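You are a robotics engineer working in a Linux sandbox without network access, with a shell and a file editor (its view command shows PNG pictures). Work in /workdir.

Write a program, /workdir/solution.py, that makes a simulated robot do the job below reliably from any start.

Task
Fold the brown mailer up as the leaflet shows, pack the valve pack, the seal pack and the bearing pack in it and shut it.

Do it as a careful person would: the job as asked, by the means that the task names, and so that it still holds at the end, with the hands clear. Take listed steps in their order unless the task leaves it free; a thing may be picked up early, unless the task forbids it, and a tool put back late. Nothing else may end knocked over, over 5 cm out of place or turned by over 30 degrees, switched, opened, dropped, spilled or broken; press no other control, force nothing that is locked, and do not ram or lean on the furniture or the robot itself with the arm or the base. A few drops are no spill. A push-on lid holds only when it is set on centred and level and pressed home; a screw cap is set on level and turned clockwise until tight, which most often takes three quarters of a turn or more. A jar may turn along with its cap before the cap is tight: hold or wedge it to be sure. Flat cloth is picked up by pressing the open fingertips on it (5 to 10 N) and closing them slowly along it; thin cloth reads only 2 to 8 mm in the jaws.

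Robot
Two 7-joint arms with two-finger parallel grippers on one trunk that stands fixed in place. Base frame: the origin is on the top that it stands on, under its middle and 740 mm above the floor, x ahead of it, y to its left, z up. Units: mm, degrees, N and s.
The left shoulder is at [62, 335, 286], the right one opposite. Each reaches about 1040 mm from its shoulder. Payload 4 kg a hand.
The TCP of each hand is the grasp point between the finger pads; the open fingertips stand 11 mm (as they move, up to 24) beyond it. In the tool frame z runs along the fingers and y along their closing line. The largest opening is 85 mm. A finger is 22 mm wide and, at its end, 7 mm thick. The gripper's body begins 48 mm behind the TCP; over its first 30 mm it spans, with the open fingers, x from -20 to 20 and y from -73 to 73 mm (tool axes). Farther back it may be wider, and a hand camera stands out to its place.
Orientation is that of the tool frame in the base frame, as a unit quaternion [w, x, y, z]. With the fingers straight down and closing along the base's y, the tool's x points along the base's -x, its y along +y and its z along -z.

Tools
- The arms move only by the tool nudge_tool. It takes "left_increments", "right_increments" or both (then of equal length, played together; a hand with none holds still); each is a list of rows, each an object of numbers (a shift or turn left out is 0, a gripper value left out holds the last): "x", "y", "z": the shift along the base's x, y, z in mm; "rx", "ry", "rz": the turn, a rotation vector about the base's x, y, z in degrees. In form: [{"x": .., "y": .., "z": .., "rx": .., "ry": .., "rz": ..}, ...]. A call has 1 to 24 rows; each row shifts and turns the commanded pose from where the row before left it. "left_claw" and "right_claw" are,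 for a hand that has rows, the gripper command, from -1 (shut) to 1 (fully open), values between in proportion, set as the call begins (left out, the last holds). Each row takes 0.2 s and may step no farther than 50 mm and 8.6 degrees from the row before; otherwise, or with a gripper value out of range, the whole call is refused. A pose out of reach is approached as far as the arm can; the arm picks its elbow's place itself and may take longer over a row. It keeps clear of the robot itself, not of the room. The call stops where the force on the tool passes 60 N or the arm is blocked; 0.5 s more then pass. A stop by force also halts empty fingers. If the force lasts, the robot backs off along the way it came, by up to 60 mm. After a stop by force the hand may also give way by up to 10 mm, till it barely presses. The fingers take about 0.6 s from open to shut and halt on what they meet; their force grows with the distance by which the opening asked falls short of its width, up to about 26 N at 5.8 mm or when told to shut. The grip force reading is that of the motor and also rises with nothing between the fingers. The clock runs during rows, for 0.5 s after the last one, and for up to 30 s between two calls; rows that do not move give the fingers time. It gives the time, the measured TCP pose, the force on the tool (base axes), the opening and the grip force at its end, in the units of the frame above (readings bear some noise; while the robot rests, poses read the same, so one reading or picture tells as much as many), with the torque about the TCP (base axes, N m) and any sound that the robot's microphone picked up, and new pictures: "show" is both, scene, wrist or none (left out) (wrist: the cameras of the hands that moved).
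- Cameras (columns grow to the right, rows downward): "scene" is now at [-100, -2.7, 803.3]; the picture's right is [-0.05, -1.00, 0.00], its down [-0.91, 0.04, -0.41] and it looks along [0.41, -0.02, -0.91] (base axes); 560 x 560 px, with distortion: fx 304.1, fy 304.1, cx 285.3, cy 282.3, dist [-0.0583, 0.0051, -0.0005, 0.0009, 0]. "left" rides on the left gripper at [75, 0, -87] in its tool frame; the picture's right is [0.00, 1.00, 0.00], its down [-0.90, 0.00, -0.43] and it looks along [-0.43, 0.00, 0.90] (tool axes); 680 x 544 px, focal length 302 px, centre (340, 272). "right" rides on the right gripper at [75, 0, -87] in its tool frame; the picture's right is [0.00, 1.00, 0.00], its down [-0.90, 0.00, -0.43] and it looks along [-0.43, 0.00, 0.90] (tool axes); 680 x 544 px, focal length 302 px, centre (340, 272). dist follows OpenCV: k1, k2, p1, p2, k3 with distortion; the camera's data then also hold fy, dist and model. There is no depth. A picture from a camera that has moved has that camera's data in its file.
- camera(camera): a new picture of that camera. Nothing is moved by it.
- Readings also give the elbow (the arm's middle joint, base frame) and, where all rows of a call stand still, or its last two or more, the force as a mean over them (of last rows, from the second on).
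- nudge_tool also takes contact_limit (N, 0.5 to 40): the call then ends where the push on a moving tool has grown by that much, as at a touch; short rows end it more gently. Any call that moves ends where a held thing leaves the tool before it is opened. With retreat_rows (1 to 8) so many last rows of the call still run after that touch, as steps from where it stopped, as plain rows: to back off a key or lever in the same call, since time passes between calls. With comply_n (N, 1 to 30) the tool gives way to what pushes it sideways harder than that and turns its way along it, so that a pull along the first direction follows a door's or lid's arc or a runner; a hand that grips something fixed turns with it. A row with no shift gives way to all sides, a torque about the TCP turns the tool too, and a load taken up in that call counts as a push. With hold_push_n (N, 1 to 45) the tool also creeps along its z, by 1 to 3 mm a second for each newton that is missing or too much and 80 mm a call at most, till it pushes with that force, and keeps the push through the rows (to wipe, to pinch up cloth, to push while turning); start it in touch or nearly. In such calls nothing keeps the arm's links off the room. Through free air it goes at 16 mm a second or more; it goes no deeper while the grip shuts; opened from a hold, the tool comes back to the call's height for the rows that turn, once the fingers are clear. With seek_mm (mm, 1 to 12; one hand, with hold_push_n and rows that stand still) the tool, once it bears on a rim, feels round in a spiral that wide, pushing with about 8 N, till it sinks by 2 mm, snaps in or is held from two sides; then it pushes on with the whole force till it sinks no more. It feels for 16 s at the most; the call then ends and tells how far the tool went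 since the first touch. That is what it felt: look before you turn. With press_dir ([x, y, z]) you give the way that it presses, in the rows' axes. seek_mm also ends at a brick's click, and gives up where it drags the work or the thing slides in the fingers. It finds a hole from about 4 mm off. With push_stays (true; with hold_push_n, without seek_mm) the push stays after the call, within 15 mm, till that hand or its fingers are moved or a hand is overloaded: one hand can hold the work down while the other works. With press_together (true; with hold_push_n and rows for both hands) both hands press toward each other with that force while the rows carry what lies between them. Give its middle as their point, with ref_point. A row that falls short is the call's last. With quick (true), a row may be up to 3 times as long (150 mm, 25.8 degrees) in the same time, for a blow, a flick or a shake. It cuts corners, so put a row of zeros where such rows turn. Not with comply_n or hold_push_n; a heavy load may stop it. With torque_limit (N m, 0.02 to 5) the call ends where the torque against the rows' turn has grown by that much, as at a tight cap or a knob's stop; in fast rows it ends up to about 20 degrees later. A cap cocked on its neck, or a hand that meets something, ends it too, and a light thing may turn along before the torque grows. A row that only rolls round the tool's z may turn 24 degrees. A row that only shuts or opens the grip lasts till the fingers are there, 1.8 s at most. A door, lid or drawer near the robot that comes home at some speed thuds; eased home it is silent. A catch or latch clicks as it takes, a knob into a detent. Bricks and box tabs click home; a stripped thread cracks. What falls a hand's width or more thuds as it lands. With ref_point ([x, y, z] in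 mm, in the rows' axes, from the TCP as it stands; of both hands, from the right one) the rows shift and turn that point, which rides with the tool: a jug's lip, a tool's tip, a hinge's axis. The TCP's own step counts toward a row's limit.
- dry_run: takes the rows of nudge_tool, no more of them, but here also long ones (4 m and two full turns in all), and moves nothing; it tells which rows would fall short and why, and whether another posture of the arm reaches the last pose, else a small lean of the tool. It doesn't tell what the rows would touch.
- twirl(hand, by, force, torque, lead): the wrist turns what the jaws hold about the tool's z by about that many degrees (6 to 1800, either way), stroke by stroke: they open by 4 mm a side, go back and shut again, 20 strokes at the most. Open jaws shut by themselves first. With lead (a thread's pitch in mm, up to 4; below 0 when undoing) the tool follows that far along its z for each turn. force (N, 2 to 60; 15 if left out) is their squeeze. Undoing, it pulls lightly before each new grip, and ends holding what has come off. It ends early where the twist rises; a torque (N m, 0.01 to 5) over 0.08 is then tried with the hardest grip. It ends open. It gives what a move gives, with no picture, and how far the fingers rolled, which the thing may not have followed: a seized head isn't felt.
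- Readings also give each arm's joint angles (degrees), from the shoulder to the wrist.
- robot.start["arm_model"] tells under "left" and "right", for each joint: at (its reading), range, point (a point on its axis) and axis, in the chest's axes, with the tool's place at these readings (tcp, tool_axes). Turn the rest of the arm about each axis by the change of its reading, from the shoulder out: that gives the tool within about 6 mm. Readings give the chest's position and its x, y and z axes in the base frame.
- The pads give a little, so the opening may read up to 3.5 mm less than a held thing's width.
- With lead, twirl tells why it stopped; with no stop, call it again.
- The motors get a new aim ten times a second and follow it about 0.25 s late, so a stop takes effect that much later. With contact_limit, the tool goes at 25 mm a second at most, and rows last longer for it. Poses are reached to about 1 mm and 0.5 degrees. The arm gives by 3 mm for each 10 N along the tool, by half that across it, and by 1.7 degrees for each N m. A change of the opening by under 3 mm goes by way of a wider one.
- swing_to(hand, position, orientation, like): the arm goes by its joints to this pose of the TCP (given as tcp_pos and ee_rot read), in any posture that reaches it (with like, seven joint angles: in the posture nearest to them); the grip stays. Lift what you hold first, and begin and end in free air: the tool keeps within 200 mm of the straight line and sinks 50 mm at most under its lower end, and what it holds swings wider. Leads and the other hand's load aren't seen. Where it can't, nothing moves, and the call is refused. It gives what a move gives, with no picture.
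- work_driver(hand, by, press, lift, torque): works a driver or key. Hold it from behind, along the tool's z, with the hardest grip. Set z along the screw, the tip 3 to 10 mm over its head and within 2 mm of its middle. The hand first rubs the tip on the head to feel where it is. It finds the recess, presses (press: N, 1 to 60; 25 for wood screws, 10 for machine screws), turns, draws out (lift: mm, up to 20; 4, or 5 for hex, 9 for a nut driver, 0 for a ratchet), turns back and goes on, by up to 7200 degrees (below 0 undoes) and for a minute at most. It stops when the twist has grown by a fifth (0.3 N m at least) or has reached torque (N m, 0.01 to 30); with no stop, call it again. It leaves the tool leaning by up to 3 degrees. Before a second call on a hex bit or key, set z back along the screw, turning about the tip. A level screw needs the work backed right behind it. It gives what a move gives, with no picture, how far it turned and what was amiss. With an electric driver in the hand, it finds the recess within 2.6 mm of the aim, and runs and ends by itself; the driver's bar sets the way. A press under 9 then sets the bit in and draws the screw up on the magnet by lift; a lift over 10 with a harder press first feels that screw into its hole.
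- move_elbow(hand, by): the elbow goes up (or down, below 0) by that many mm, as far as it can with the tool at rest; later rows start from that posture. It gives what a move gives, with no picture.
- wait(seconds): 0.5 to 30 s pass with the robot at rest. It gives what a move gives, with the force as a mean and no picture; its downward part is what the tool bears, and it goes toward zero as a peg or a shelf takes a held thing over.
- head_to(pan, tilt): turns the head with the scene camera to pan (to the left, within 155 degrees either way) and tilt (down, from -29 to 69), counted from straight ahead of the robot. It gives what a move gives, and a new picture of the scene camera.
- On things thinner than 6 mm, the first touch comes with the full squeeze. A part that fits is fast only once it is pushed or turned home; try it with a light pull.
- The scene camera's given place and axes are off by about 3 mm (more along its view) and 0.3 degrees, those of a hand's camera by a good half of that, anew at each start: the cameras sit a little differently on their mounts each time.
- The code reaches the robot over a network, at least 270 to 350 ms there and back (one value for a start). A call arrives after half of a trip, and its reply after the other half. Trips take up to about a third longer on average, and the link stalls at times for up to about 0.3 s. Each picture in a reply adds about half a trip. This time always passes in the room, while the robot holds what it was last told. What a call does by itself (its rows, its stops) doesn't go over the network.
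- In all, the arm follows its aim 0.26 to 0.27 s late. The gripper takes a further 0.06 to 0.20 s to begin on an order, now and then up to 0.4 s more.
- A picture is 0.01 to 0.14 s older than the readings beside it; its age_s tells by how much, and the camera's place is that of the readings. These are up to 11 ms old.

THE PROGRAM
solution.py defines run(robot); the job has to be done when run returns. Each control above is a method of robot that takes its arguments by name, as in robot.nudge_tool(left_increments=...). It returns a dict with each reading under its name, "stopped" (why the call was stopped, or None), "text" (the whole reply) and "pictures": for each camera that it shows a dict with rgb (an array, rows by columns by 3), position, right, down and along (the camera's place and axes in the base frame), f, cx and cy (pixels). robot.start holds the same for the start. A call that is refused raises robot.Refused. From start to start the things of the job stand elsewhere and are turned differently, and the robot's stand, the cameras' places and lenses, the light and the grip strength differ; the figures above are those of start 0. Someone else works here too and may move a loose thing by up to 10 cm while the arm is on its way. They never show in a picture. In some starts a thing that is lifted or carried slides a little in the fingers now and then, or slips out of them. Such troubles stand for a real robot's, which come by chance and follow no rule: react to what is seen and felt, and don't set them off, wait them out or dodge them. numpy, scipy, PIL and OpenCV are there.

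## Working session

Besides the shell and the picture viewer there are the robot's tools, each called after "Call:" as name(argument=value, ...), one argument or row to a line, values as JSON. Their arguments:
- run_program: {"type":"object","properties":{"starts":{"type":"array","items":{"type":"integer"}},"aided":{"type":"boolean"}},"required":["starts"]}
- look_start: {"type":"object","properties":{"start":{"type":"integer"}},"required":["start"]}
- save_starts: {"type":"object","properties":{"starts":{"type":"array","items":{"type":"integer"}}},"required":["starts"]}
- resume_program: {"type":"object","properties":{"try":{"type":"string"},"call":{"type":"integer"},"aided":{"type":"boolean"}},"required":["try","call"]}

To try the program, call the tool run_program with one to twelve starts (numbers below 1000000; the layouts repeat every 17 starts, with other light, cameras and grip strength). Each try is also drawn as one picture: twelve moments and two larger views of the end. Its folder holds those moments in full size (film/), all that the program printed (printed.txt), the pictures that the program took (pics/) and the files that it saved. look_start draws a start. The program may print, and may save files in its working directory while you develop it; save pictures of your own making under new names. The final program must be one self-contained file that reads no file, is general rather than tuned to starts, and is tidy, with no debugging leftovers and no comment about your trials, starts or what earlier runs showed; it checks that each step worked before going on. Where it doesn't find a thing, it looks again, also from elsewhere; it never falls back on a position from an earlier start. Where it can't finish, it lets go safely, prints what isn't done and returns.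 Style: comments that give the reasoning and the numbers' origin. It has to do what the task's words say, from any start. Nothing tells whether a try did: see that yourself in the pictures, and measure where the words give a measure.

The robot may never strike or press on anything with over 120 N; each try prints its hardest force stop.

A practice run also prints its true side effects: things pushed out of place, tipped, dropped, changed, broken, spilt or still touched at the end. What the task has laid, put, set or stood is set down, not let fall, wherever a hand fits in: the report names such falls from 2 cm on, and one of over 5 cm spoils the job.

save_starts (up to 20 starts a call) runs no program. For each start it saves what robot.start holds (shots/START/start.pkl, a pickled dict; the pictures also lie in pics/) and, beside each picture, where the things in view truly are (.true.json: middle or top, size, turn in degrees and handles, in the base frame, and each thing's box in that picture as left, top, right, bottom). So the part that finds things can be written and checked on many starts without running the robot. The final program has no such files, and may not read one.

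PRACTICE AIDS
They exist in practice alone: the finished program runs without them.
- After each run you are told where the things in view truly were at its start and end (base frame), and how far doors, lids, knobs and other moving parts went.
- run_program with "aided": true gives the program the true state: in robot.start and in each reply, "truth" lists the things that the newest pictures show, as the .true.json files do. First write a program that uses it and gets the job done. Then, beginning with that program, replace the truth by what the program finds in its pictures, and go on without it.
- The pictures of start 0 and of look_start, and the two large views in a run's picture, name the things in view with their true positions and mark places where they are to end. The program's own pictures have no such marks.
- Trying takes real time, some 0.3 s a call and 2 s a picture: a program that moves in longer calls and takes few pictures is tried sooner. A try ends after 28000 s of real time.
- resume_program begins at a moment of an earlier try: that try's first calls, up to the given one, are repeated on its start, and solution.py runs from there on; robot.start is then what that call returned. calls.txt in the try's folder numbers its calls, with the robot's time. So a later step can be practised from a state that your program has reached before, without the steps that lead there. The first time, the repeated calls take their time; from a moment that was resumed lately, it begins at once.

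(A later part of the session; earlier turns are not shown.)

```bash
cd /workdir/dev; cat core.py
```

```text
import collections
import contextlib
import functools
import itertools
import re

import cv2
import numpy as np
from scipy.linalg import block_diag
from scipy.spatial.distance import cdist
from scipy.spatial.transform import Rotation

HANDS = ("left", "right")
OTHER = {"left": "right", "right": "left"}
U, V, W = np.eye(3)


# ---------------------------------------------------------------- geometry

def sin(deg):
    return np.sin(np.radians(deg))


def cos(deg):
    return np.cos(np.radians(deg))


def unit(v):
    v = np.asarray(v, float)
    return v / np.linalg.norm(v)


def turn(axis, deg):
    """Rotation matrix about a unit axis (Rodrigues)."""
    x, y, z = axis
    k = np.array([[0, -z, y], [z, 0, -x], [-y, x, 0]], float)
    return np.eye(3) + sin(deg) * k + (1 - cos(deg)) * k @ k


def frame(z, x):
    """Tool axes with the fingers along z and the camera's side toward x."""
    z = unit(z)
    x = unit(np.asarray(x, float) - z * (z @ x))
    return np.column_stack([x, np.cross(z, x), z])


def heading(deg):
    return np.array([cos(deg), sin(deg), 0.0])


def wrap(deg):
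    return (deg + 180) % 360 - 180


def between(a, b, t):
    """The pose (place, axes) at share t of the way from pose a to pose b."""
    step = Rotation.from_matrix(b[1] @ a[1].T).as_rotvec()
    return a[0] + t * (b[0] - a[0]), Rotation.from_rotvec(t * step).as_matrix() @ a[1]


def shifted(pose, shift):
    return pose[0] + shift, pose[1]


def drawn(pose, mm):
    """The pose drawn back along the fingers."""
    return pose[0] - mm * pose[1][:, 2], pose[1]


def stack(poses):
    return np.array([p[0] for p in poses]), np.array([p[1] for p in poses])


def gap(a, b):
    """Shift (mm) and turn (degrees) from pose a to pose b."""
    c = (np.trace(b[1] @ a[1].T) - 1) / 2
    return np.linalg.norm(b[0] - a[0]), np.degrees(np.arccos(np.clip(c, -1, 1)))


def refine(poses, mm, deg):
    """The same path with no step over mm or deg."""
    out = [poses[0]]
    for a, b in zip(poses, poses[1:]):
        shift, angle = gap(a, b)
        n = int(max(1, np.ceil(shift / mm), np.ceil(angle / deg)))
        out += [between(a, b, k / n) for k in range(1, n)] + [b]
    return out


# -------------------------------------------------------------- the mailer
# Mailer frame: origin under the floor's middle, u along the floor, v toward
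# the lid, w up. Outlines are those of the flat blank in mm, measured in
# rectified hand-camera pictures. The card is 3 mm thick and bends about its
# middle layer.

CARD = 3.0
HINGE_W = CARD / 2
FLOOR_U, FLOOR_V = 108.0, 66.5
WALL_U, FRONT_V, BACK_V = 105.3, 129.5, 129.2
OUTER_U, TOP_U, INNER_U = 171.7, 178.0, 239.0
LID_U, LID_V, WING_U, TUCK_V = 97.0, 259.0, 150.7, 315.5


def mirrored(half):
    return half + [(-u, v) for u, v in half[::-1]]


def make_panels():
    """name: (parent, point on the crease, axis that folds it inward, outline).

    The floor's own angle tips the whole mailer about the back wall's crease."""
    panels = {
        "floor": (None, (0, FLOOR_V), -U, mirrored([(FLOOR_U, -FLOOR_V), (FLOOR_U, FLOOR_V)])),
        "front": ("floor", (0, -FLOOR_V), -U, mirrored(
            [(4, -120.3), (8.5, -124), (10, -FRONT_V), (WALL_U, -FRONT_V), (WALL_U, -FLOOR_V)])),
        "back": ("floor", (0, FLOOR_V), U, mirrored([(WALL_U, FLOOR_V), (WALL_U, BACK_V)])),
        "lid": ("back", (0, BACK_V), U, mirrored([(LID_U, BACK_V), (LID_U, LID_V)])),
        "tuck": ("lid", (0, LID_V), U, mirrored(
            [(92.5, LID_V), (92.5, 298), (90, 306.5), (84, 313), (76, TUCK_V)])),
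    }
    ear = [(WALL_U, 70.3), (163.5, 70.3), (167.3, 74), (167.3, 111.5), (143, 124.5), (WALL_U, 127.3)]
    tabs = [(INNER_U, 22.5), (242, 24.5), (242, 45.5), (INNER_U, 47.5)]
    inner = [(INNER_U, 60.7), (TOP_U, 63.2)]
    sides = {
        "front ear": ("front", WALL_U, [(u, -v) for u, v in ear]),
        "back ear": ("back", WALL_U, ear),
        "outer": ("floor", FLOOR_U, [(FLOOR_U, -67.5), (OUTER_U, -67.5), (OUTER_U, 67.5), (FLOOR_U, 67.5)]),
        "top": ("outer", OUTER_U, [(OUTER_U, -63.3), (TOP_U, -63.3), (TOP_U, 63.3), (OUTER_U, 63.3)]),
        "inner": ("top", TOP_U, [(u, -v) for u, v in (tabs + inner)[::-1]] + tabs + inner),
        "wing": ("lid", LID_U, [(LID_U, 131.5), (110, 135), (125, 146), (138, 162), (WING_U, 186),
                                (WING_U, 233.5), (LID_U, 251.5)]),
    }
    for s in (1, -1):
        for name, (parent, at, outline) in sides.items():
            parent = parent if parent in panels else (parent, s)
            panels[name, s] = (parent, (s * at, 0), -s * V, [(s * u, v) for u, v in outline])
    return panels


def fill(outline, pitch):
    """Points on a flat outline and inside it, about pitch apart, in the middle layer."""
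    ring = np.array(outline, np.float32)
    points = [a + (b - a) * t for a, b in zip(ring, np.roll(ring, -1, 0))
              for t in np.arange(0, 1, 1 / np.ceil(np.linalg.norm(b - a) / pitch))]
    low, high = ring.min(0), ring.max(0)
    points += [(u, v) for u in np.arange(low[0], high[0], pitch) for v in np.arange(low[1], high[1], pitch)
               if cv2.pointPolygonTest(ring, (float(u), float(v)), True) > pitch / 2]
    return np.column_stack([np.array(points), np.full(len(points), HINGE_W)])


def rim(outline, pitch):
    """Points along a flat outline, clear of its corners, and the way along it at each."""
    ring = np.column_stack([outline, np.full(len(outline), HINGE_W)])
    sides = [(a, b - a, int(np.linalg.norm(b - a) / pitch)) for a, b in zip(ring, np.roll(ring, -1, 0))]
    return np.array([(a + side * (k + 0.5) / n, unit(side)) for a, side, n in sides for k in range(n)]).swapaxes(0, 1)


PANELS = make_panels()
PANEL_POINTS = {name: fill(panel[3], 10) for name, panel in PANELS.items()}
PANEL_RIMS = {name: rim(panel[3], 6) for name, panel in PANELS.items()}


def line_of(name):
    """A panel and those that it hangs on."""
    return [name, *line_of(PANELS[name][0])] if name else []


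class Mailer:
    """Where the mailer lies and how far each crease is folded (degrees)."""

    def __init__(self, x, y, yaw, folds=None):
        self.x, self.y, self.yaw = x, y, yaw
        self.origin = np.array([x, y, 0.0])
        self.axes = turn(W, yaw)
        self.folds = {name: 0.0 for name in PANELS} | (folds or {})
        self.placed = {}

    def folded(self, folds):
        return Mailer(self.x, self.y, self.yaw, self.folds | folds)

    def moved(self, x, y, yaw):
        box = Mailer(x, y, yaw)
        box.folds, box.placed = self.folds, self.placed
        return box

    def panel(self, name):
        """Turn and shift that take a point of the flat blank to the mailer frame."""
        if name not in self.placed:
            parent, at, axis, _ = PANELS[name]
            axes, shift = self.panel(parent) if parent else (np.eye(3), np.zeros(3))
            fold, at = turn(axis, self.folds[name]), np.array([*at, HINGE_W])
            self.placed[name] = axes @ fold, shift + axes @ (at - fold @ at)
        return self.placed[name]

    def on(self, name, flat):
        axes, shift = self.panel(name)
        return np.asarray(flat, float) @ axes.T + shift

    def carry(self, name, pose):
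        """Where a hand is that grips a panel, given its pose on the flat blank."""
        return self.on(name, pose[0]), self.panel(name)[0] @ pose[1]

    def to_base(self, points):
        return np.asarray(points, float) @ self.axes.T + self.origin

    def from_base(self, points):
        return (np.asarray(points, float) - self.origin) @ self.axes

    def place(self, pose):
        """A pose of the mailer frame in the base frame."""
        return self.to_base(pose[0]), self.axes @ pose[1]

    def local(self, pose):
        return self.from_base(pose[0]), self.axes.T @ pose[1]

    def points(self, without=()):
        return np.vstack([self.on(n, p) for n, p in PANEL_POINTS.items() if n not in without])

    def faces(self):
        """Both faces of every panel as outlines in the base frame."""
        return [self.to_base(self.on(name, [(*corner, w) for corner in panel[3]]))
                for name, panel in PANELS.items() for w in (0, CARD)]

    def rims(self):
        """Points on all panels' rims in the base frame, with the way along the rim, the panel's normal and its number."""
        rows = []
        for k, (name, (points, along)) in enumerate(PANEL_RIMS.items()):
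            axes = self.axes @ self.panel(name)[0]
            rows.append((self.to_base(self.on(name, points)), along @ axes.T, axes[:, 2] + 0 * along, np.full(len(along), k)))
        return map(np.concatenate, zip(*rows))

    def crease(self, name):
        """A crease's axis and a point on it, in the base frame."""
        _, at, axis, _ = PANELS[name]
        return self.axes @ self.panel(name)[0] @ axis, self.to_base(self.on(name, (*at, HINGE_W)))


# ---------------------------------------------------------------- the robot

PAD_X, PAD_T = 11.0, 7.0


def reach(opening):
    """How far the fingertips stand beyond the TCP: the pads ride on a 57.5 mm link."""
    return np.sqrt(57.5 ** 2 - (opening / 2 - 5.5) ** 2) - 33.3


TIP = reach(0)


@functools.lru_cache
def hand_boxes(opening):
    """The hand as boxes (middles, half sizes) in the tool frame, measured in pictures of it."""
    y, z, out = opening / 2, reach(opening), opening / 85
    boxes = [(-20, 20, -42, 42, -104, -48), (-38, 38, -38, 38, -160, -103), (-57, -30, -20, 20, -121, -83),
             (62, 101, -22, 22, -117, -80), (35, 85, -46, 46, -175, -135), (35, 70, -8, 8, -128, -100),
             (-43, 43, -43, 43, -330, -160)]
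    for x, y0, y1, z0, z1 in [(PAD_X, y, y + PAD_T, z - 37, z), (PAD_X, y, y + 13, z - 40, z - 6),
                              (14, y, y + 22, z - 44, z - 25), (15, y, y + 33, z - 58, z - 42),
                              (20, y * 0.6, 48 + 28 * out, z - 76, z - 58),
                              (20, 0, 64 + 10 * out, -78 - 15 * out, z - 76)]:
        boxes += [(-x, x, y0, y1, z0, z1), (-x, x, -y1, -y0, z0, z1)]
    boxes = np.array(boxes, float)
    return (boxes[:, ::2] + boxes[:, 1::2]) / 2, (boxes[:, 1::2] - boxes[:, ::2]) / 2


CORNERS = np.array(list(itertools.product((-1, 1), repeat=3)), float)


def hand_corners(pose, opening, spare=0.0):
    middles, halves = hand_boxes(opening)
    corners = (middles[:, None] + (halves[:, None] + spare) * CORNERS).reshape(-1, 3)
    return corners @ np.swapaxes(pose[1], -1, -2) + pose[0][..., None, :]


def near_hand(pose, points):
    local = (points - pose[0]) @ pose[1]
    return local[(np.abs(local - (20, 0, -150)) < (105, 100, 200)).all(1)]


def hand_gap(pose, opening, points):
    """Least distance from the hand to the points, up to 25."""
    middles, halves = hand_boxes(opening)
    beyond = np.abs(near_hand(pose, points)[:, None] - middles) - halves
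    return (np.linalg.norm(np.maximum(beyond, 0), axis=2) + np.minimum(beyond.max(2), 0)).min(initial=25.0)


def hand_overlap(pose, opening, points, way):
    """How far the hand has to go along a way to be clear of the points that are in it or just ahead."""
    middles, halves = hand_boxes(opening)
    way = -way @ pose[1] + 1e-9
    offset = middles - near_hand(pose, points)[:, None]
    enter = ((offset - halves * np.sign(way)) / way).max(2)
    leave = ((offset + halves * np.sign(way)) / way).min(2)
    return leave[enter < np.minimum(leave, 20)].max(initial=0.0)


class Arm:
    """One arm as a shoulder, elbow and wrist with the elbow kept up; good to a few degrees.

    Its methods take one pose or arrays of them."""

    def __init__(self, start, hand):
        model = start["arm_model"][hand]
        chest, origin = np.array(start["chest axes"]).T, np.array(start["chest position"])
        point = np.array(model["point"]) @ chest.T + origin
        self.shoulder = np.array([*point[0, :2], point[1, 2]])
        self.upper = np.linalg.norm(point[3] - point[1])
        self.fore = np.linalg.norm(point[5] - point[3])
        self.tool = np.linalg.norm(np.array(model["tcp"]) - model["point"][5])
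        self.limits = np.array(model["range"], float)
        # The two arms are mirror images, so their roll joints count opposite ways.
        sense = np.sign(model["axis"][0][2])
        self.signs = np.array([sense, 1, -sense, 1, -sense, 1, -sense])

    def joints(self, pose):
        """Joint angles for a TCP pose; out of reach, those of the straight arm."""
        place, axes = pose
        way = place - self.tool * axes[..., 2] - self.shoulder
        far = np.linalg.norm(way, axis=-1)
        bend = np.arccos(np.clip((far ** 2 - self.upper ** 2 - self.fore ** 2) / (2 * self.upper * self.fore), -1, 1))
        swing = np.arctan2(way[..., 1], way[..., 0])
        lean = np.arccos(way[..., 2] / far) - np.arctan2(self.fore * np.sin(bend), self.upper + self.fore * np.cos(bend))
        x, y, z = np.moveaxis(axes, -2, 0)
        s, c, sf, cf = (f(a)[..., None] for a in (swing, lean + bend) for f in (np.sin, np.cos))
        under, across, along = cf * (c * x + s * y) - sf * z, c * y - s * x, sf * (c * x + s * y) + cf * z
        return self.signs * np.degrees(np.stack(
            [swing, lean, 0 * lean, bend, np.arctan2(across[..., 2], under[..., 2]),
             np.arccos(np.clip(along[..., 2], -1, 1)), np.arctan2(-along[..., 1], along[..., 0])], -1))

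    def pose(self, joints):
        q = joints * self.signs
        upper = Rotation.from_euler("ZY", q[..., :2], degrees=True).as_matrix()
        fore = Rotation.from_euler("ZY", q[..., :2] + q[..., 2:4] * (0, 1), degrees=True).as_matrix()
        axes = fore @ Rotation.from_euler("ZYZ", q[..., 4:] + (0, 0, 180), degrees=True).as_matrix()
        return self.shoulder + self.upper * upper[..., 2] + self.fore * fore[..., 2] + self.tool * axes[..., 2], axes

    def slack(self, q):
        """Way left to the nearest joint limit or to a straight elbow or wrist, roughly in mm at the hand."""
        limits = np.minimum(q - self.limits[:, 0], self.limits[:, 1] - q) * (3, 3, 3, 5, 3, 3, 1.5)
        slack = np.minimum(limits.min(-1), np.minimum(2 * (q[..., 3] - 25), 3 * (q[..., 5] - 8)))
        # Along a path, a roll joint that jumps by half a turn has run through its end stop.
        if q.ndim > 1:
            slack[..., 1:][np.abs(np.diff(q, axis=-2)).max(-1) > 150] = -100
        return slack

    def balls(self, pose, q, opening):
        """The whole arm as balls (x, y, z, radius), from its foot to the fingers."""
        place, axes = pose
        swing, lean = q[..., 0] * self.signs[0], q[..., 1]
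        elbow = self.shoulder + self.upper * np.stack([sin(lean) * cos(swing), sin(lean) * sin(swing), cos(lean)], -1)
        chain = [self.shoulder * (1, 1, 0.1) + 0 * place, self.shoulder + 0 * place, elbow,
                 place - self.tool * axes[..., 2], place - 150 * axes[..., 2]]
        links = [a + (b - a) * k / n for a, b, n in zip(chain, chain[1:], (5, 8, 7, 5)) for k in range(n)]
        y, z = opening / 2, reach(opening)
        hand = np.array([(0, 0, -150, 42), (0, 0, -120, 42), (0, 0, -75, 32), (-44, 0, -102, 26),
                         (82, 0, -98, 28), (60, 24, -155, 30), (60, -24, -155, 30)]
                        + [(0, s * a, b, r) for s in (1, -1) for a, b, r in
                           [(48 + y / 4, -68, 24), (y + 16, z - 52, 21), (y + 6, z - 26, 14), (y + 4, z - 8, 13)]])
        middles = np.concatenate([np.stack(links, -2), hand[:, :3] @ np.swapaxes(axes, -1, -2) + place[..., None, :]], -2)
        # The links are 46 mm round; the shoulder's and elbow's housings stand out farther.
        radii = np.array([65 if k in (5, 13) else 46 for k in range(len(links))] + list(hand[:, 3]))
        return np.concatenate([middles, radii[:, None] + 0 * middles[..., :1]], -1)


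def ball_gap(arms, other):
    """Gap from each of a stack of ball sets to all the other balls."""
    other = other.reshape(-1, 4)
    apart = (cdist(arms[..., :3].reshape(-1, 3), other[:, :3]) - other[:, 3]).min(1)
    return (apart.reshape(arms.shape[:-1]) - arms[..., 3]).min(-1)


def post_gap(points):
    """Distance to the head's post: a foot 50 mm round the origin and a rod that leans back."""
    x, y, z = np.moveaxis(points, -1, 0)
    foot = np.sqrt((x - 10) ** 2 + y ** 2 + np.maximum(z - 90, 0) ** 2) - 50
    return np.minimum(foot, np.hypot(x + (z - 100) / 5, y) - 30)
```

```bash
cd /workdir/dev; cat rig.py
```

```text
# Roughly how many mm the hand's farthest part moves for a degree of each joint.
JOINT_MM = np.array([8, 9, 0, 8, 5, 5, 2])


class Trouble(Exception):
    """A step did not work and cannot be put right."""


def increments(poses):
    rows = []
    for a, b in zip(poses, poses[1:]):
        values = np.concatenate([b[0] - a[0], Rotation.from_matrix(b[1] @ a[1].T).as_rotvec(degrees=True)])
        rows.append(dict(zip(("x", "y", "z", "rx", "ry", "rz"), values.round(5).tolist())))
    return rows


class Rig:
    """Both arms: keeps their commanded poses, plays paths and plans free moves."""

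    def __init__(self, robot):
        self.robot, self.reply = robot, robot.start
        self.arms = {h: Arm(robot.start, h) for h in HANDS}
        self.aim = {h: self.commanded(h) for h in HANDS}
        self.opening = {h: 85.0 for h in HANDS}
        self.obstacles = [post_gap]
        self.pressing, self.gripping = set(), set()

    # -- readings

    def pose(self, hand):
        w, x, y, z = self.reply[hand + "_ee_rot"]
        return np.array(self.reply[hand + "_tcp_pos"], float), Rotation.from_quat([x, y, z, w]).as_matrix()

    def point(self, hand, part):
        place, axes = self.pose(hand)
        return place + axes @ np.asarray(part, float)

    def force(self, hand):
        return np.array(self.reply[hand + "_contact_force"], float)

    def commanded(self, hand):
        """Where the hand is aimed: a load pushes it back by 0.3 mm a newton along the tool and half that across it."""
        place, axes = self.pose(hand)
        force = self.force(hand) @ axes
        return place - axes @ (force * (0.15, 0.15, 0.3)) * (np.linalg.norm(force) > 3), axes

    def width(self, hand):
        return self.reply[hand + "_gripper_width"]

    def joint_places(self, hand):
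        start = self.robot.start
        model = start["arm_model"][hand]
        points, axes = np.array(model["point"], float), np.array(model["axis"], float)
        for k, angle in enumerate(np.subtract(self.reply[hand + "_joint angles"], model["at"])):
            spin = turn(unit(axes[k]), angle)
            points[k:], axes[k:] = (points[k:] - points[k]) @ spin.T + points[k], axes[k:] @ spin.T
        return points @ np.array(start["chest axes"]) + start["chest position"]

    def picture(self, camera):
        return self.robot.camera(camera=camera)["pictures"][camera]

    def turn_head(self, pan, tilt):
        self.reply = self.robot.head_to(pan=float(pan), tilt=float(tilt))
        return self.reply["pictures"]["scene"]

    def wait(self, seconds):
        self.reply = self.robot.wait(seconds=seconds)

    # -- plain moves

    def play(self, paths, grip=None, step=45.0, swivel=8.0, rest=0, **options):
        """Run the hands through their poses side by side. True if something stopped them."""
        hands = list(paths)
        rows, at = [], {h: self.aim[h] for h in hands}
        for k in range(max(map(len, paths.values()))):
            goal = {h: paths[h][min(k, len(paths[h]) - 1)] for h in hands}
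            n = int(max(1, *np.ceil([np.divide(gap(at[h], goal[h]), (step, swivel)).max() - 1e-6 for h in hands])))
            rows += [{h: between(at[h], goal[h], t / n) for h in hands} for t in range(1, n + 1)]
            at = goal
        rows += rows[-1:] * rest
        self.opening.update(grip or {})
        self.pressing -= set(hands)
        claws = {h + "_claw": float(np.clip(mm / 42.5 - 1, -1, 1)) for h, mm in (grip or {}).items()}
        while rows:
            steps = {h: increments([self.aim[h]] + [row[h] for row in rows[:24]]) for h in hands}
            self.reply = self.robot.nudge_tool(**{h + "_increments": steps[h] for h in hands}, **claws, **options)
            why = self.reply["stopped"] or "out of reach" * ("out of reach" in self.reply["text"])
            self.aim.update({h: self.commanded(h) if why or "hold_push_n" in options else rows[:24][-1][h] for h in hands})
            # Card that slips from between open fingers also counts as a held thing that is lost.
            if "left the tool" in why and not self.gripping & set(hands):
                done = int(re.search(r"row (\d+)", why)[1])
                return bool(rows[done:]) and self.play({h: [row[h] for row in rows[done:]] for h in hands}, **options)
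            if why:
                return True
            del rows[:24]
        return False

    def move(self, hand, poses, grip=None, **options):
        return self.play({hand: poses}, None if grip is None else {hand: grip}, **options)

    def press(self, hand, newtons):
        """Press straight down, and keep pressing while the other hand works."""
        self.move(hand, [self.aim[hand]], rest=4, hold_push_n=newtons, push_stays=True, press_dir=[0, 0, -1])
        self.pressing.add(hand)

    def raise_elbow(self, hand):
        """Swing to the elbow-up posture that the plans assume, unless the arm is near it."""
        place, axes = self.pose(hand)
        joints = self.arms[hand].joints((place, axes))
        if abs(wrap(joints - self.reply[hand + "_joint angles"])).max() > 25:
            x, y, z, w = Rotation.from_matrix(axes).as_quat().tolist()
            with contextlib.suppress(self.robot.Refused):
                self.reply = self.robot.swing_to(hand=hand, position=place.tolist(), orientation=[w, x, y, z], like=joints.tolist())
                self.aim[hand] = self.pose(hand)

    # -- planning

    def survey(self, hand, path, opening):
        """Room (mm) to the joint limits and the fixed things at each pose of a stacked path, and the arm's balls."""
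        arm = self.arms[hand]
        q = arm.joints(path)
        room, balls = arm.slack(q), arm.balls(path, q, opening)
        for obstacle in self.obstacles:
            room = np.minimum(room, (obstacle(balls[..., 6:, :3]) - balls[..., 6:, 3]).min(-1))
        # The hand and its camera against both arms' feet and shoulders.
        for foot in self.arms.values():
            off = balls[..., 20:, :3] - foot.shoulder
            off[..., 2] = np.maximum(off[..., 2], 0)
            room = np.minimum(room, (np.linalg.norm(off, axis=-1) - balls[..., 20:, 3] - 55).min(-1))
        return room, balls

    def margins(self, hand, path, opening, other, cloud):
        """At each pose of a stacked path: room for the arm, and its gaps to the other arm, the cloud and the table."""
        room, balls = self.survey(hand, path, opening)
        return np.column_stack([room, ball_gap(balls, other), [hand_gap(pose, opening, cloud) for pose in zip(*path)],
                                hand_corners(path, opening)[..., 2].min(1)])

    def free_path(self, hand, start, goal, other, cloud, opening):
        """A way that clears the card, the room and the other arm; None if none is found."""
        arm, ends = self.arms[hand], stack([start, goal])
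        at_ends = np.vstack([self.margins(hand, stack([end]), opening, other, cloud) for end in (start, goal)]) - 2.5
        if at_ends[1, 1] < -2.5:
            return None

        def free(path):
            """How many poses in a row are clear. The two ends are given, so less is asked near them."""
            away = np.maximum(cdist(path[0], ends[0]) - 45, 0)
            least = np.minimum((at_ends + 0.15 * away[..., None]).min(1), (10, 15, 15, 35))
            return np.argmin([*(self.margins(hand, path, opening, other, cloud) >= least).all(1), False])

        def way_out(pose, height):
            for mm in (0, 60, 140):
                out = drawn(pose, mm)
                path = refine([pose, out, shifted(out, max(0, height - out[0][2]) * W)], 15, 8)
                if free(stack(path)) == len(path):
                    return path

        def advance(a, b):
            """The clear part of the straight way between two sets of joint angles, and whether that is all of it."""
            line = np.linspace(a, b, 2 + int(np.abs((b - a) * JOINT_MM).sum() / 25))
            count = 0
            for k in range(0, len(line), 8):
                count += free(arm.pose(line[k:k + 8]))
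                if count < min(k + 8, len(line)):
                    break
            return line[:max(count, 1)], count == len(line)

        # As a person would: out, up, across and down.
        for height in (0, 120, 200, 290, 360):
            up, down = way_out(start, height), way_out(goal, height)
            if up and down:
                line, whole = advance(arm.joints(up[-1]), arm.joints(down[-1]))
                if whole:
                    return thin(up + list(zip(*arm.pose(line))) + down[::-1])
        line = detour(arm, *arm.joints(ends), advance)
        return None if line is None else thin([start, *zip(*arm.pose(line)), goal])

    def route(self, goals, cloud, grip):
        """Moves that bring one hand or both through free air to their goals; None if there are none."""
        wide = {h: max(self.opening[h], grip.get(h, 0)) for h in HANDS}
        balls = lambda h, path: self.survey(h, stack(path), wide[h])[1]
        for legs in self.orders(goals):
            at, paths = {h: self.pose(h) for h in HANDS}, []
            at.update({h: shifted(at[h], 13 * W) for h, _ in legs if h in self.pressing})
            for h, goal in legs:
                path = self.free_path(h, at[h], goal, balls(OTHER[h], [at[OTHER[h]]]), cloud, wide[h])
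                if path is None:
                    break
                at[h] = goal
                paths.append((h, path))
            else:
                break
        else:
            return None
        moves = []
        while paths:
            (a, one), *paths = paths
            moves.append({a: one[1:]})
            if paths and paths[0][0] != a:
                b, two = paths[0]
                first, second = balls(a, one), balls(b, two)
                # Start the second arm as early as it stays clear of the first.
                for wait in range(0, len(one), 2):
                    if all(ball_gap(first[min(k, len(one) - 1)], second[min(k - wait, len(two) - 1)]) > 15
                           for k in range(wait + 1, len(one) + 1)):
                        moves[-1][b] = (two[:1] * wait + two)[1:]
                        del paths[0]
                        break
        return moves

    def follow(self, moves, grip):
        for paths in moves:
            # A pressing hand is aimed 12 mm into the table and would drag the card along: it lifts first.
            for h in self.pressing & set(paths):
                self.move(h, [shifted(self.pose(h), 13 * W)])
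                self.aim[h] = self.pose(h)
            if self.play(paths, {h: mm for h, mm in grip.items() if h in paths}):
                raise Trouble("an arm was stopped on its way")
            # In free air the reading is the truth: the next rows then make up for what the arm is off by.
            self.aim.update({h: self.pose(h) for h in paths})

    def orders(self, goals):
        """Orders in which the hands can go: directly, or with one of them drawn back first."""
        yield from itertools.permutations(goals.items())
        for h in HANDS:
            if h not in self.pressing | self.gripping or h in goals:
                rest = [(o, pose) for o, pose in goals.items() if o != h]
                yield [(h, self.parked(h)), *rest, *([(h, goals[h])] if h in goals else [])]

    def overhead(self, hand, bearing, far=270, height=330):
        """Pointing down beside its own shoulder, the camera outermost; the bearing counts away from the other arm."""
        shoulder = self.arms[hand].shoulder
        out = heading(bearing * np.sign(shoulder[1]))
        return shoulder * (1, 1, 0) + far * out + height * W, frame(-W, out)

    def parked(self, hand, busy=None):
        """High up and out of the way of the room and of the balls that the other arm will fill; None if it cannot be."""
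        arm = self.arms[hand]
        for bearing in (-13, 20, 50, -40, 80, 120):
            joints = arm.joints(self.overhead(hand, bearing))
            joints[6] = np.clip(arm.joints(self.aim[hand])[6], -100, 100)
            room, balls = self.survey(hand, arm.pose(joints[None]), 85)
            if room[0] > 10 and (busy is None or ball_gap(balls, busy)[0] > 20):
                return arm.pose(joints)


def detour(arm, start, goal, advance):
    """Joint angles round what is in the way: random trees grow from both ends till they meet, then corners are cut."""
    dice = np.random.default_rng(0)
    trees = [[[start]], [[goal]]]

    def grow(tree, aim):
        way = min(tree, key=lambda way: np.abs((way[-1] - aim) * JOINT_MM).sum())
        line, whole = advance(way[-1], aim)
        if len(line) > 1:
            tree.append(way + [line[-1]])
        return way + [line[-1]], whole

    for k in range(300):
        own, far = trees[k % 2], trees[1 - k % 2]
        place, axes = arm.pose(own[dice.integers(len(own))][-1])
        swivel = Rotation.from_rotvec(dice.normal(0, dice.uniform(0, 0.4), 3)).as_matrix()
        place = place + dice.normal(0, 110, 3) + max(300 - place[2], 0) * W * dice.uniform(0, 1.2)
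        count = len(own)
        out, _ = grow(own, arm.joints((place, swivel @ axes)))
        if len(own) == count:
            continue
        back, whole = grow(far, out[-1])
        if whole:
            corners = (out + back[::-1])[::1 if k % 2 == 0 else -1]
            lines = []
            while len(corners) > 1:
                n = next((n for n in range(len(corners) - 1, 1, -1) if advance(corners[0], corners[n])[1]), 1)
                lines.append(np.linspace(corners[0], corners[n], 30))
                corners = corners[n:]
            return np.vstack(lines)


def thin(path):
    """Drop poses from a fine path so that the rest are about one full row apart."""
    out, last = [path[0]], 0
    for k in range(1, len(path) - 1):
        shift, angle = gap(out[-1], path[k + 1])
        extra = sum(gap(a, b)[0] for a, b in zip(path[last:k + 1], path[last + 1:])) - shift
        if shift > 45 or angle > 8 or extra > 3:
            out.append(path[k])
            last = k
    return out + [path[-1]]
```

```bash
cd /workdir/dev; cat see.py; cat scene.py
```

```text
# ------------------------------------------------------------------ seeing

CAMERA_NAMES = ("scene", *HANDS)
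ROUND = np.array([unit(p) for p in itertools.product((-1, 0, 1), repeat=3) if any(p)])


def disc(radius):
    return cv2.getStructuringElement(cv2.MORPH_ELLIPSE, (2 * radius + 1,) * 2)


def opened(mask, radius):
    return cv2.morphologyEx(mask.astype(np.uint8), cv2.MORPH_OPEN, disc(radius))


def grown(mask, radius):
    return cv2.dilate(mask.astype(np.uint8), disc(radius)) > 0


def robot_parts(rig, camera):
    """The robot as convex sets of points, a little too big, without the parts behind this camera."""
    links = [((-50, 0, 0), (15, 0, 90), 62), ((0, 0, 100), (-160, 0, 750), 33)]
    parts = []
    for hand in HANDS:
        joints = rig.joint_places(hand)
        chain = [joints[0] * (1, 1, 0), *joints[1:]]
        links += list(zip(chain, chain[1:], (62, 72, 68, 66, 56, 54)))[:4 if hand == camera else 6]
        corners = hand_corners(rig.pose(hand), float(round(rig.width(hand))), 2.5).reshape(-1, 8, 3)
        parts += [corners[0], *corners[7 if hand == camera else 1:]]
    return parts + [np.vstack([a + r * ROUND, b + r * ROUND]) for a, b, r in links]


class View:
    """A picture without lens distortion, and what its pixels show by their colour."""

    def __init__(self, camera, picture, parts, mount, level):
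        self.camera, self.rgb = camera, picture["rgb"]
        self.focal = np.array([picture["f"], picture.get("fy", picture["f"])])
        self.centre = np.array([picture["cx"], picture["cy"]]) - 0.5
        self.given = np.array(picture["position"], float), np.column_stack([picture[k] for k in ("right", "down", "along")])
        self.remount(mount)
        if "dist" in picture:
            lens = np.vstack([np.column_stack([np.diag(self.focal), self.centre]), W])
            self.rgb = cv2.undistort(self.rgb, lens, np.array(picture["dist"], float))
        red, green, blue = np.moveaxis(cv2.GaussianBlur(self.rgb.astype(np.float32), (0, 0), 0.8), -1, 0)
        # Shares of the whole light stay the same in the arms' shadows. In warmth the
        # card reads 0.15 to 0.28, by the camera's cast (level), and white 0.2 less.
        self.light = red + green + blue + 20
        self.warm, self.green, self.blue = ((3 * c + 20 - self.light) / self.light for c in (red, green, blue))
        self.yellow = (self.blue < -0.34) & (self.green > 0.11) & (red > green)
        self.table = (self.green > 0.075) & (green > red + 3) & (green > blue + 3) & ~self.yellow
        self.robot = self.drawn([cv2.convexHull(self.project(p).astype(np.float32))
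                                 for p in parts if (self.local(p)[:, 2] > 15).any()]) > 0
        self.classify(level)

    def classify(self, level):
        self.level = level
        self.card = (self.warm > level - 0.1) & ~self.yellow
        # The table tints the robot a little, so only strong colours count as seen past it.
        past = (self.card | self.yellow | self.table & (self.green > 0.11) | (self.blue > 0.25)) & (self.light > 150)
        self.hidden = grown(opened(self.robot & ~past, 1), 3)

    def remount(self, mount):
        """Correct the camera's given place by a shift (mm) and a turn (degrees) in its own axes."""
        place, axes = self.given
        self.place, self.axes = place + axes @ mount[:3], axes @ Rotation.from_rotvec(mount[3:], degrees=True).as_matrix()

    def local(self, points):
        return (points - self.place) @ self.axes

    def project(self, points):
        local = self.local(points)
        return local[..., :2] / np.maximum(local[..., 2:], 8) * self.focal + self.centre

    def drawn(self, polygons):
        mask = np.zeros(self.rgb.shape[:2], np.uint8)
        for polygon in polygons:
            cv2.fillPoly(mask, [(np.clip(polygon, -8000, 8000) * 8).round().astype(np.int32)], 1, shift=3)
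        return mask

    def sample(self, image, pixels, outside=0):
        pixels = pixels.astype(np.float32)
        return cv2.remap(image.astype(np.float32), pixels[..., 0], pixels[..., 1], cv2.INTER_LINEAR, borderValue=outside)

    def silhouette(self, box):
        return self.drawn([self.project(face) for face in box.faces()])

    def agreement(self, box):
        """How much card, and how much else, shows inside the mailer's outline, in square mm."""
        inside = (self.silhouette(box) > 0) & ~self.hidden
        card = np.count_nonzero(inside & self.card)
        scale = max(np.linalg.norm(box.origin - self.place), 250) / self.focal[0]
        return np.array([card, np.count_nonzero(inside) - card]) * scale ** 2

    def edges(self, box, mm):
        """Where the card's edge shows within so many mm of the mailer's outline.

        For each point of the outline that it is found at: the point, its
        panel, the way that moves it outward in the picture, and how far out
        the edge lies (mm)."""
        points, along, normal, panel = box.rims()
        local = self.local(points)
        scale = np.maximum(local[:, 2], 1) / self.focal[0]
        across = (self.project(points + along) - self.project(points)) @ [[0, -1], [1, 0]]
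        across /= np.linalg.norm(across, axis=1, keepdims=True) + 1e-9
        points, normal, panel, local, scale = (np.concatenate([a, a]) for a in (points, normal, panel, local, scale))
        across = np.concatenate([across, -across])
        way = np.column_stack([across, -(across * local[:, :2]).sum(1) / np.maximum(local[:, 2], 1)]) @ self.axes.T
        points = points + HINGE_W * normal * np.sign((normal * way).sum(1, keepdims=True))
        pixels = self.project(points)
        covered = self.sample(self.silhouette(box), pixels[:, None] + across[:, None] * [[-3], [2.2], [4], [7]], 1) > 0.3
        keep = covered[:, 0] & ~covered[:, 1:].any(1) & (local[:, 2] > 50)
        points, panel, way, scale, pixels, across = (a[keep] for a in (points, panel, way, scale, pixels, across))
        if not keep.any():
            return points, panel, way, scale, scale
        steps = np.arange(-44, 45)
        line = pixels[:, None] + across[:, None] * steps[:, None]
        warm, hidden = self.sample(self.warm, line), self.sample(self.hidden, line, 1)
        inner, outer = (sum(np.roll(warm, s * k, 1) for k in (2, 3)) / 2 for s in (1, -1))
        found = ((inner > self.level - 0.1) & (outer < self.level - 0.11) & (inner - outer > 0.08)
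                 & (sum(np.roll(hidden, k, 1) for k in (-3, 0, 3)) < 0.1)
                 & (abs(steps) <= np.clip(mm / scale, 2, 40)[:, None]))
        rise = np.roll(warm, 1, 1) - np.roll(warm, -1, 1)
        found &= (rise >= np.roll(rise, 1, 1)) & (rise >= np.roll(rise, -1, 1))
        best = np.argmin(np.where(found, abs(steps), 99), 1)
        # Blur mixes the colours in proportion, so the card's share summed across the edge places it within a pixel.
        near = np.take_along_axis(self.sample(self.warm * self.light, line), np.clip(best[:, None] + np.arange(-3, 4), 0, 88), 1)
        share = np.clip((near - near[:, -1:]) / np.maximum(near[:, :1] - near[:, -1:], 1), 0, 1)
        out = (steps[best] + share.sum(1) - 3.5) * scale
        return tuple(a[found.any(1)] for a in (points, panel, way, out, scale))


# How far off the cameras' given places and axes are (mm, degrees), as the robot's maker states.
MOUNT_SPREAD = np.array([(2.5, 2.5, 4, 0.25, 0.25, 0.25)] + [(1.4, 1.4, 2, 0.14, 0.14, 0.14)] * 2).ravel()


def agreement(views, box):
    return sum(view.agreement(box) for view in views) @ (1, -1)


def climbed(views, box, steps):
    """The place near the mailer's where its outline takes in most card."""
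    best = agreement(views, box)
    for step in steps:
        for _ in range(6):
            moves = [box.moved(*(np.array([box.x, box.y, box.yaw]) + s * step * way)) for way in (U, V, W / 3) for s in (1, -1)]
            scores = [agreement(views, move) for move in moves]
            if max(scores) <= best:
                break
            best, box = max(scores), moves[np.argmax(scores)]
    return box


def swept(views, box, name):
    """The fold at which a panel best covers the card in view; where the views cannot tell, the expected one."""
    angles = box.folds[name] + np.arange(-120, 61, 8)
    angles = angles[(angles > -25) & (angles < 135)]
    scores = [agreement(views, box.folded({name: a})) - 10 * abs(a - box.folds[name]) for a in angles]
    return box.folded({name: angles[np.argmax(scores)]})


class Eyes:
    """Takes pictures, fits the mailer's outline to them, and learns from that how the cameras sit."""

    def __init__(self, rig):
        self.rig = rig
        self.mounts, self.doubt = np.zeros(18), np.diag(MOUNT_SPREAD ** 2)
        self.levels = dict.fromkeys(CAMERA_NAMES, 0.2)

    def mount(self, camera, mounts):
        return mounts.reshape(3, 6)[CAMERA_NAMES.index(camera)]

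    def view(self, camera, picture=None):
        picture = picture or self.rig.picture(camera)
        return View(camera, picture, robot_parts(self.rig, camera), self.mount(camera, self.mounts), self.levels[camera])

    def learn_colours(self, views, box):
        for camera in CAMERA_NAMES:
            own = [view for view in views if view.camera == camera]
            warmth = np.concatenate([view.warm[(view.silhouette(box) > 0) & ~view.hidden] for view in own])
            if len(warmth) > 2000:
                self.levels[camera] = float(np.median(warmth))
            for view in own:
                view.classify(self.levels[camera])

    def fit(self, views, guess, loose, far):
        """The mailer that best fits the card's edges, with the cameras' mounts that go with it.

        loose tells for folds by how many degrees they may be off; far does so
        for the place, in mm. Gauss-Newton steps, each on the edges that lie
        nearest to the last outline, within an ever narrower band."""
        prior = block_diag(np.diag(np.array([far, far, far / 2.5, *loose.values()]) ** -2.0), np.linalg.inv(self.doubt))
        moves = np.array([[name in line_of(panel) for name in loose] for panel in PANELS]).reshape(len(PANELS), -1)
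        change, box = np.zeros(len(prior)), guess
        for band in np.geomspace(1.6 * max(far, min(1.2 * max(loose.values(), default=0), 14)), 2.5, 9):
            stiffness, pull, fitting = prior.copy(), -prior @ change, 0
            for view in views:
                view.remount(self.mount(view.camera, self.mounts + change[-18:]))
                points, panel, way, out, scale = view.edges(box, band)
                turning = lambda axis, about: np.radians((np.cross(axis, points - about) * way).sum(1))
                columns = [way[:, 0], way[:, 1], turning(W, box.origin)]
                columns += [turning(*box.crease(name)) * moves[panel, k] for k, name in enumerate(loose)]
                for camera in CAMERA_NAMES:
                    own = -1.0 * (camera == view.camera)
                    columns += [own * way @ a for a in view.axes.T] + [own * turning(a, view.place) for a in view.axes.T]
                slopes = np.column_stack(columns)
                # An edge is good to half a pixel and the outline to 0.7 mm; neighbours err alike, so count one in five.
                noise = np.hypot(0.7, scale / 2)
                weights = 0.2 / noise ** 2 / (1 + (out / np.maximum(band / 3, noise)) ** 2)
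                stiffness += slopes.T @ (slopes * weights[:, None])
                pull += slopes.T @ (out * weights)
                fitting += np.count_nonzero(abs(out) < 1.5 * noise)
            change += np.linalg.solve(stiffness, pull)
            box = guess.moved(guess.x + change[0], guess.y + change[1], guess.yaw + change[2]).folded(
                {name: guess.folds[name] + angle for name, angle in zip(loose, change[3:])})
        doubt = np.linalg.inv(stiffness)
        card, other = sum(view.agreement(box) for view in views)
        return Fit(box, dict(zip(("x", "y", "yaw", *loose), np.sqrt(np.diag(doubt)))), fitting, other / max(card + other, 1),
                   self.mounts + change[-18:], doubt[-18:, -18:])

    def adopt(self, fit):
        """Keep the mounts of a good fit. Fits share their errors, so some doubt always stays."""
        self.mounts, self.doubt = fit.mounts, fit.doubt + np.diag((0.06 * MOUNT_SPREAD) ** 2)


# spread: what is left open of the place and of each fold; edges: how many points
# of the outline lie on an edge; stray: the share of the outline that shows no card.
Fit = collections.namedtuple("Fit", "box spread edges stray mounts doubt")


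# ---------------------------------------------------------------- the room
# Maps look straight down on the table, in cells of 4 mm; rows run along x.

CELL = 4.0
MAP_FROM = np.array([-900.0, -1300.0])
MAP = MAP_FROM + CELL * np.moveaxis(np.mgrid[:550, :650], 0, -1)


def mapped(views, what, height=0.0):
    """For each cell, in how many views it shows what(view)."""
    points = np.dstack([MAP, np.full(MAP.shape[:2], height)])
    return sum(view.sample(what(view), view.project(points)) for view in views)


def cells(points):
    """Points of the base frame as (column, row) of the maps."""
    return ((np.asarray(points)[..., :2] - MAP_FROM) / CELL)[..., ::-1]


def read(image, points):
    """A map's values at points of the base frame."""
    index = np.clip(cells(points).round().astype(int), 0, np.array(image.shape[::-1]) - 1)
    return image[index[..., 1], index[..., 0]]


def painted(polygons):
    mask = np.zeros(MAP.shape[:2], np.uint8)
    for polygon in polygons:
        cv2.fillPoly(mask, [(cells(polygon) * 8).round().astype(np.int32)], 1, shift=3)
    return mask


def blobs(mask, least):
    """The places of the cells of each patch of at least so many square mm, the largest first."""
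    _, labels, stats, _ = cv2.connectedComponentsWithStats(mask.astype(np.uint8))
    areas = stats[1:, cv2.CC_STAT_AREA] * CELL ** 2
    return [MAP[labels == k + 1] for k in np.argsort(-areas) if areas[k] >= least]


class Rectangle:
    """The least rectangle round points on the table; its first axis is the long one."""

    def __init__(self, points):
        middle, size, angle = cv2.minAreaRect(np.asarray(points, np.float32))
        self.middle, self.half = np.array(middle), np.sort(size)[::-1] / 2
        self.yaw = angle + 90 * (size[1] > size[0])
        self.axes = turn(W, self.yaw)[:2, :2]

    def local(self, points):
        return (np.asarray(points)[..., :2] - self.middle) @ self.axes

    def inside(self, points):
        """How far inside the points lie."""
        return (self.half - abs(self.local(points))).min(-1)


def find_blank(views, table):
    """The flat blank's place to a few mm: where its outline takes in most card and least else."""
    votes = mapped(views, lambda view: np.where(view.hidden, 0, 2.0 * view.card - 1), CARD)
    votes = (np.clip(votes, -1, 1) * np.where(table.inside(MAP) > -60, 1, 0)).astype(np.float32)
    best, half = (0, None), 85
    for yaw in range(0, 360, 4):
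        box = Mailer(*(MAP_FROM + half * CELL), yaw)
        shape = painted(box.faces())[:2 * half + 1, :2 * half + 1].astype(np.float32)
        _, score, _, (column, row) = cv2.minMaxLoc(cv2.matchTemplate(votes, shape, cv2.TM_CCORR))
        best = max(best, (score / shape.sum(), Mailer(*MAP[row + half, column + half], yaw)), key=lambda item: item[0])
    return best[1] if best[0] > 0.3 else None


def find_table(views):
    green = blobs(opened(mapped(views, lambda view: view.table & ~view.robot) > 0.5, 4), 15000)
    return Rectangle(np.vstack(green)) if green else None


class Room:
    """The table, the leaflet that stands at its back and the walls that may stand round it."""

    def __init__(self, views, table, box):
        self.table = table
        other = mapped(views, lambda view: ~view.table & ~view.robot & (view.light > 200))
        other = other > mapped(views, lambda view: view.table & ~view.hidden) + 0.5
        other = opened(other & (table.inside(MAP) > 8) & ~grown(painted(box.faces()), 3), 7)
        # Glare can bleach the table too, but only the leaflet has brown drawings on it.
        brown = mapped(views, lambda view: view.card & ~view.robot) > 0.5
        patches = [patch for patch in blobs(other, 5000) if read(brown, patch).sum() * CELL ** 2 > 500]
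        hulls = [cv2.convexHull(np.vstack(patches).astype(np.float32))[:, 0]] if patches else []
        self.open = (table.inside(MAP) > 0) & ~grown(painted(hulls), 3)
        self.back = table.axes[:, 1] * np.sign(table.local(hulls[0].mean(0) if hulls else 2 * table.middle - box.origin[:2])[1])
        self.leaflets = []
        for hull in hulls:
            # It stands on the long side of its patch that faces the table's front. It is 420 mm wide, hidden or not,
            # and the shadow under it takes some 10 mm off the patch.
            corners = cv2.approxPolyDP(hull, 9, True)[:, 0]
            sides = [(a, b) for a, b in zip(corners, np.roll(corners, -1, 0)) if ((a + b) / 2 - hull.mean(0)) @ self.back < 0]
            a, b = max(sides, key=lambda side: abs(np.subtract(*side) @ table.axes[:, 0]) - abs(np.subtract(*side) @ self.back))
            rear = unit((b - a) @ [[0, 1], [-1, 0]])
            rear *= np.sign(rear @ self.back)
            self.leaflets.append(((a + b) / 2 - 10 * rear, rear, 210 + abs(420 - np.linalg.norm(b - a)) / 2))

    def gap(self, points):
        """Distance to the walls and to the leaflet, an A3 board that leans back by 27 degrees.

        A wall is taken to stand at the table's back and 170 mm beyond each end;
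        the front is where a person would stand."""
        places, z = points[..., :2] - self.table.middle, points[..., 2]
        gap = np.minimum(self.table.half[1] + 20 - places @ self.back, self.table.half[0] + 170 - abs(places @ self.table.axes[:, 0]))
        for foot, rear, half in self.leaflets:
            places = points[..., :2] - foot
            beyond = np.stack([abs(places @ (rear[1], -rear[0])) - half, z * sin(27) - places @ rear * cos(27), z - 270])
            gap = np.minimum(gap, np.linalg.norm(np.maximum(beyond, 0), axis=0) + np.minimum(beyond.max(0), 0))
        return gap


# --------------------------------------------------------------- the packs

PACK_SIZES = {"valve pack": (85, 40, 20), "seal pack": (60, 45, 17), "bearing pack": (75, 35, 17)}


class Pack(collections.namedtuple("Pack", "x y yaw size base")):
    """A pack as it lies: size is its length, width and height that way up, base the height that it lies on."""

    def pose(self):
        return np.array([self.x, self.y, self.base]), turn(W, self.yaw)

    def corners(self, spare=0.0):
        middle = (self.x, self.y, self.base + self.size[2] / 2)
        return CORNERS * (np.divide(self.size, 2) + (spare, spare, 0)) @ turn(W, self.yaw).T + middle

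    def points(self):
        grid = np.stack(np.meshgrid(*(np.linspace(-a / 2, a / 2, 2 + int(a / 10)) for a in self.size)), -1).reshape(-1, 3)
        return grid @ turn(W, self.yaw).T + (self.x, self.y, self.base + self.size[2] / 2)


def likeness(view, name):
    """How much each pixel looks like this pack: its own colour counts fully, its white label less."""
    blue = (view.blue > 0.2) & ~view.table
    plain = ~(blue | view.yellow | view.card | view.table)
    if name == "bearing pack":
        # Its dark rim is so thin that from afar it only darkens the table's green.
        own = grown(plain, 2) & (view.light < 0.85 * cv2.blur(view.light, (21, 21)))
        plain = grown(plain, 1)
    else:
        own = blue if name == "valve pack" else view.yellow
    # Blurred into the label, yellow takes on the card's colour.
    plain |= view.card & grown(own, 3) & (name == "seal pack")
    return np.where(view.hidden, 0, np.where(own, 1, np.where(plain, 0.8, -1))).astype(np.float32), own


def fit_pack(views, name, seeds, base=0.0, tumbled=False):
    """The pack near one of the seeds whose outline takes in most of its colours, and how sure that is (0 to 1)."""
    looks = [(view, *likeness(view, name)) for view in views]

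    def sums(pack, spare=0.0):
        """Likeness, own colour and visible area inside the outline, summed over the views."""
        total = np.zeros(3)
        for view, like, own in looks:
            outline = view.project(pack.corners(spare))
            low, high = np.clip(np.int32([outline.min(0), outline.max(0) + 2]), 0, like.shape[::-1])
            if (high > low).all() and view.local(pack.corners())[:, 2].min() > 40:
                window = slice(low[1], high[1]), slice(low[0], high[0])
                mask = np.zeros(like[window].shape, np.uint8)
                cv2.fillConvexPoly(mask, cv2.convexHull(np.int32((outline - low) * 8)), 255, cv2.LINE_AA, 3)
                total += [(mask * image[window]).sum(dtype=float) for image in (like, own, ~view.hidden)]
        return total

    def climb(pack, steps):
        best = sums(pack)[0]
        for step in steps:
            for _ in range(8):
                moves = [pack._replace(**{key: getattr(pack, key) + s * step * (1 + (key == "yaw"))})
                         for key in ("x", "y", "yaw") for s in (1, -1)]
                scores = [sums(move)[0] for move in moves]
                if max(scores) <= best:
                    break
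                best, pack = max(scores), moves[np.argmax(scores)]
        return pack

    def sureness(pack):
        """Its colours must fill the outline and end there."""
        (like, own, seen), around = sums(pack), sums(pack, 7)
        ring = (around[0] - like) / max(around[2] - seen, 1)
        return (like / max(seen, 1) - (1 + ring) / 2) * min(8 * own / max(seen, 1), 1) * min(seen / (150 * 255), 1)

    length, width, height = PACK_SIZES[name]
    found = []
    for x, y in seeds:
        # A pack that has slipped from the hand may have come to lie on its side.
        for size, odds in (((length, width, height), 1), ((length, height, width), 0.85), ((width, height, length), 0.7))[:1 + 2 * tumbled]:
            tries = [Pack(x, y, yaw, size, base) for yaw in range(0, 180, 20)]
            if sums(tries[0], 15)[1] > 10 * 255:
                pack = climb(max(tries, key=lambda pack: sums(pack)[0]), (8, 4, 2))
                found.append((sureness(pack) * odds, pack))
    sure, pack = max(found, key=lambda item: item[0], default=(0, None))
    return (climb(pack, (1, 0.5)), sure) if sure > 0.3 else (None, sure)


def pack_seeds(views, free):
    """Middles of small patches on the free part of the table that are neither table nor card."""
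    seeds = []
    for view in views:
        other = mapped([view], lambda view: ~view.table & ~(view.card & ~grown(view.yellow, 3)) & ~view.hidden, 15) > 0.5
        for patch in blobs(opened(other & free, 1), 500):
            if len(patch) * CELL ** 2 < 12000 and all(np.linalg.norm(patch.mean(0) - seed) > 20 for seed in seeds):
                seeds.append(patch.mean(0))
    return seeds


# --------------------------------------------------------------- the scene

SURE = 0.5


class Scene:
    """What is known of the room, the mailer and the packs that lie about, and the looks that keep it true."""

    def __init__(self, rig):
        self.rig, self.eyes = rig, Eyes(rig)
        self.room, self.box, self.packs = None, None, {}

    def cloud(self):
        """Points on all that a hand could brush."""
        return np.vstack([self.box.to_base(self.box.points()), *(pack.points() for pack in self.packs.values())])

    def head_view(self, pan, tilt=60):
        return self.eyes.view("scene", self.rig.turn_head(pan, tilt))

    def head_to(self, point):
        """The head turns about an axis 160 mm behind the origin, 800 mm up."""
        x, y = point[0] + 160, point[1]
        return self.head_view(np.degrees(np.arctan2(y, x)), min(np.degrees(np.arctan2(800, np.hypot(x, y) - 60)), 68))

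    def panorama(self):
        return [self.head_view(pan) for pan in (-125, -60, 125, 60, 0)]

    def survey(self):
        rig, eyes = self.rig, self.eyes
        views = [eyes.view(camera, rig.robot.start["pictures"][camera]) for camera in CAMERA_NAMES]
        for hand in HANDS:
            rig.raise_elbow(hand)
        for _ in range(2):
            views += self.panorama()
            table = find_table([view for view in views if view.camera == "scene"])
            self.box = table and find_blank(views, table)
            if self.box:
                break
            # The arms may hide it: they go straight up, and all cameras look again.
            rig.play({hand: [shifted(rig.aim[hand], 120 * W)] for hand in HANDS})
            views += [eyes.view(hand) for hand in HANDS]
        else:
            raise Trouble("the mailer is not in sight")
        eyes.learn_colours(views, self.box)
        fit = eyes.fit(views, self.box, {}, 8)
        eyes.adopt(fit)
        self.box, self.room = fit.box, Room([view for view in views if view.camera == "scene"], table, fit.box)
        rig.obstacles.append(lambda points: self.room.gap(points))
        # From where they wait, the arms hide other parts of the table.
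        self.park()
        views += [self.head_to(foot) for foot, *_ in self.room.leaflets if foot[0] > 0] + [eyes.view(hand) for hand in HANDS]
        self.room = Room([view for view in views if view.camera == "scene"], table, self.box)
        self.find_packs(PACK_SIZES, itertools.chain([views], self.tour()))

    def park(self, hands=HANDS):
        goals = {hand: pose for hand in hands if (pose := self.rig.parked(hand))}
        self.rig.follow(self.rig.route(goals, self.cloud(), {}) or [], {})

    def tour(self):
        """Views from ever new places: each hand looks down all round its arm's foot, which also frees the head's view."""
        for bearing, hand in itertools.product((0, 65, -50, 130), HANDS):
            pose = self.rig.overhead(hand, bearing, 330, 270)
            moves = self.rig.route({hand: pose}, self.cloud(), {})
            if moves:
                self.rig.follow(moves, {})
                yield [self.eyes.view(hand), self.head_to(pose[0])]

    def find_packs(self, names, looks, tumbled=False):
        """Go on looking till each of these packs has been seen well; failing that, the best sight of it counts."""
        sure = dict.fromkeys(names, 0)
        for name in names:
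            self.packs.pop(name, None)
        for views in looks:
            seeds = pack_seeds(views, self.room.open)
            for name in [name for name in names if sure[name] < SURE]:
                pack, odds = fit_pack(views, name, seeds, tumbled=tumbled)
                self.trace("pack", name, pack, odds)
                if pack and odds > sure[name]:
                    self.packs[name], sure[name] = pack, odds
            if min(sure.values()) >= SURE:
                return
```

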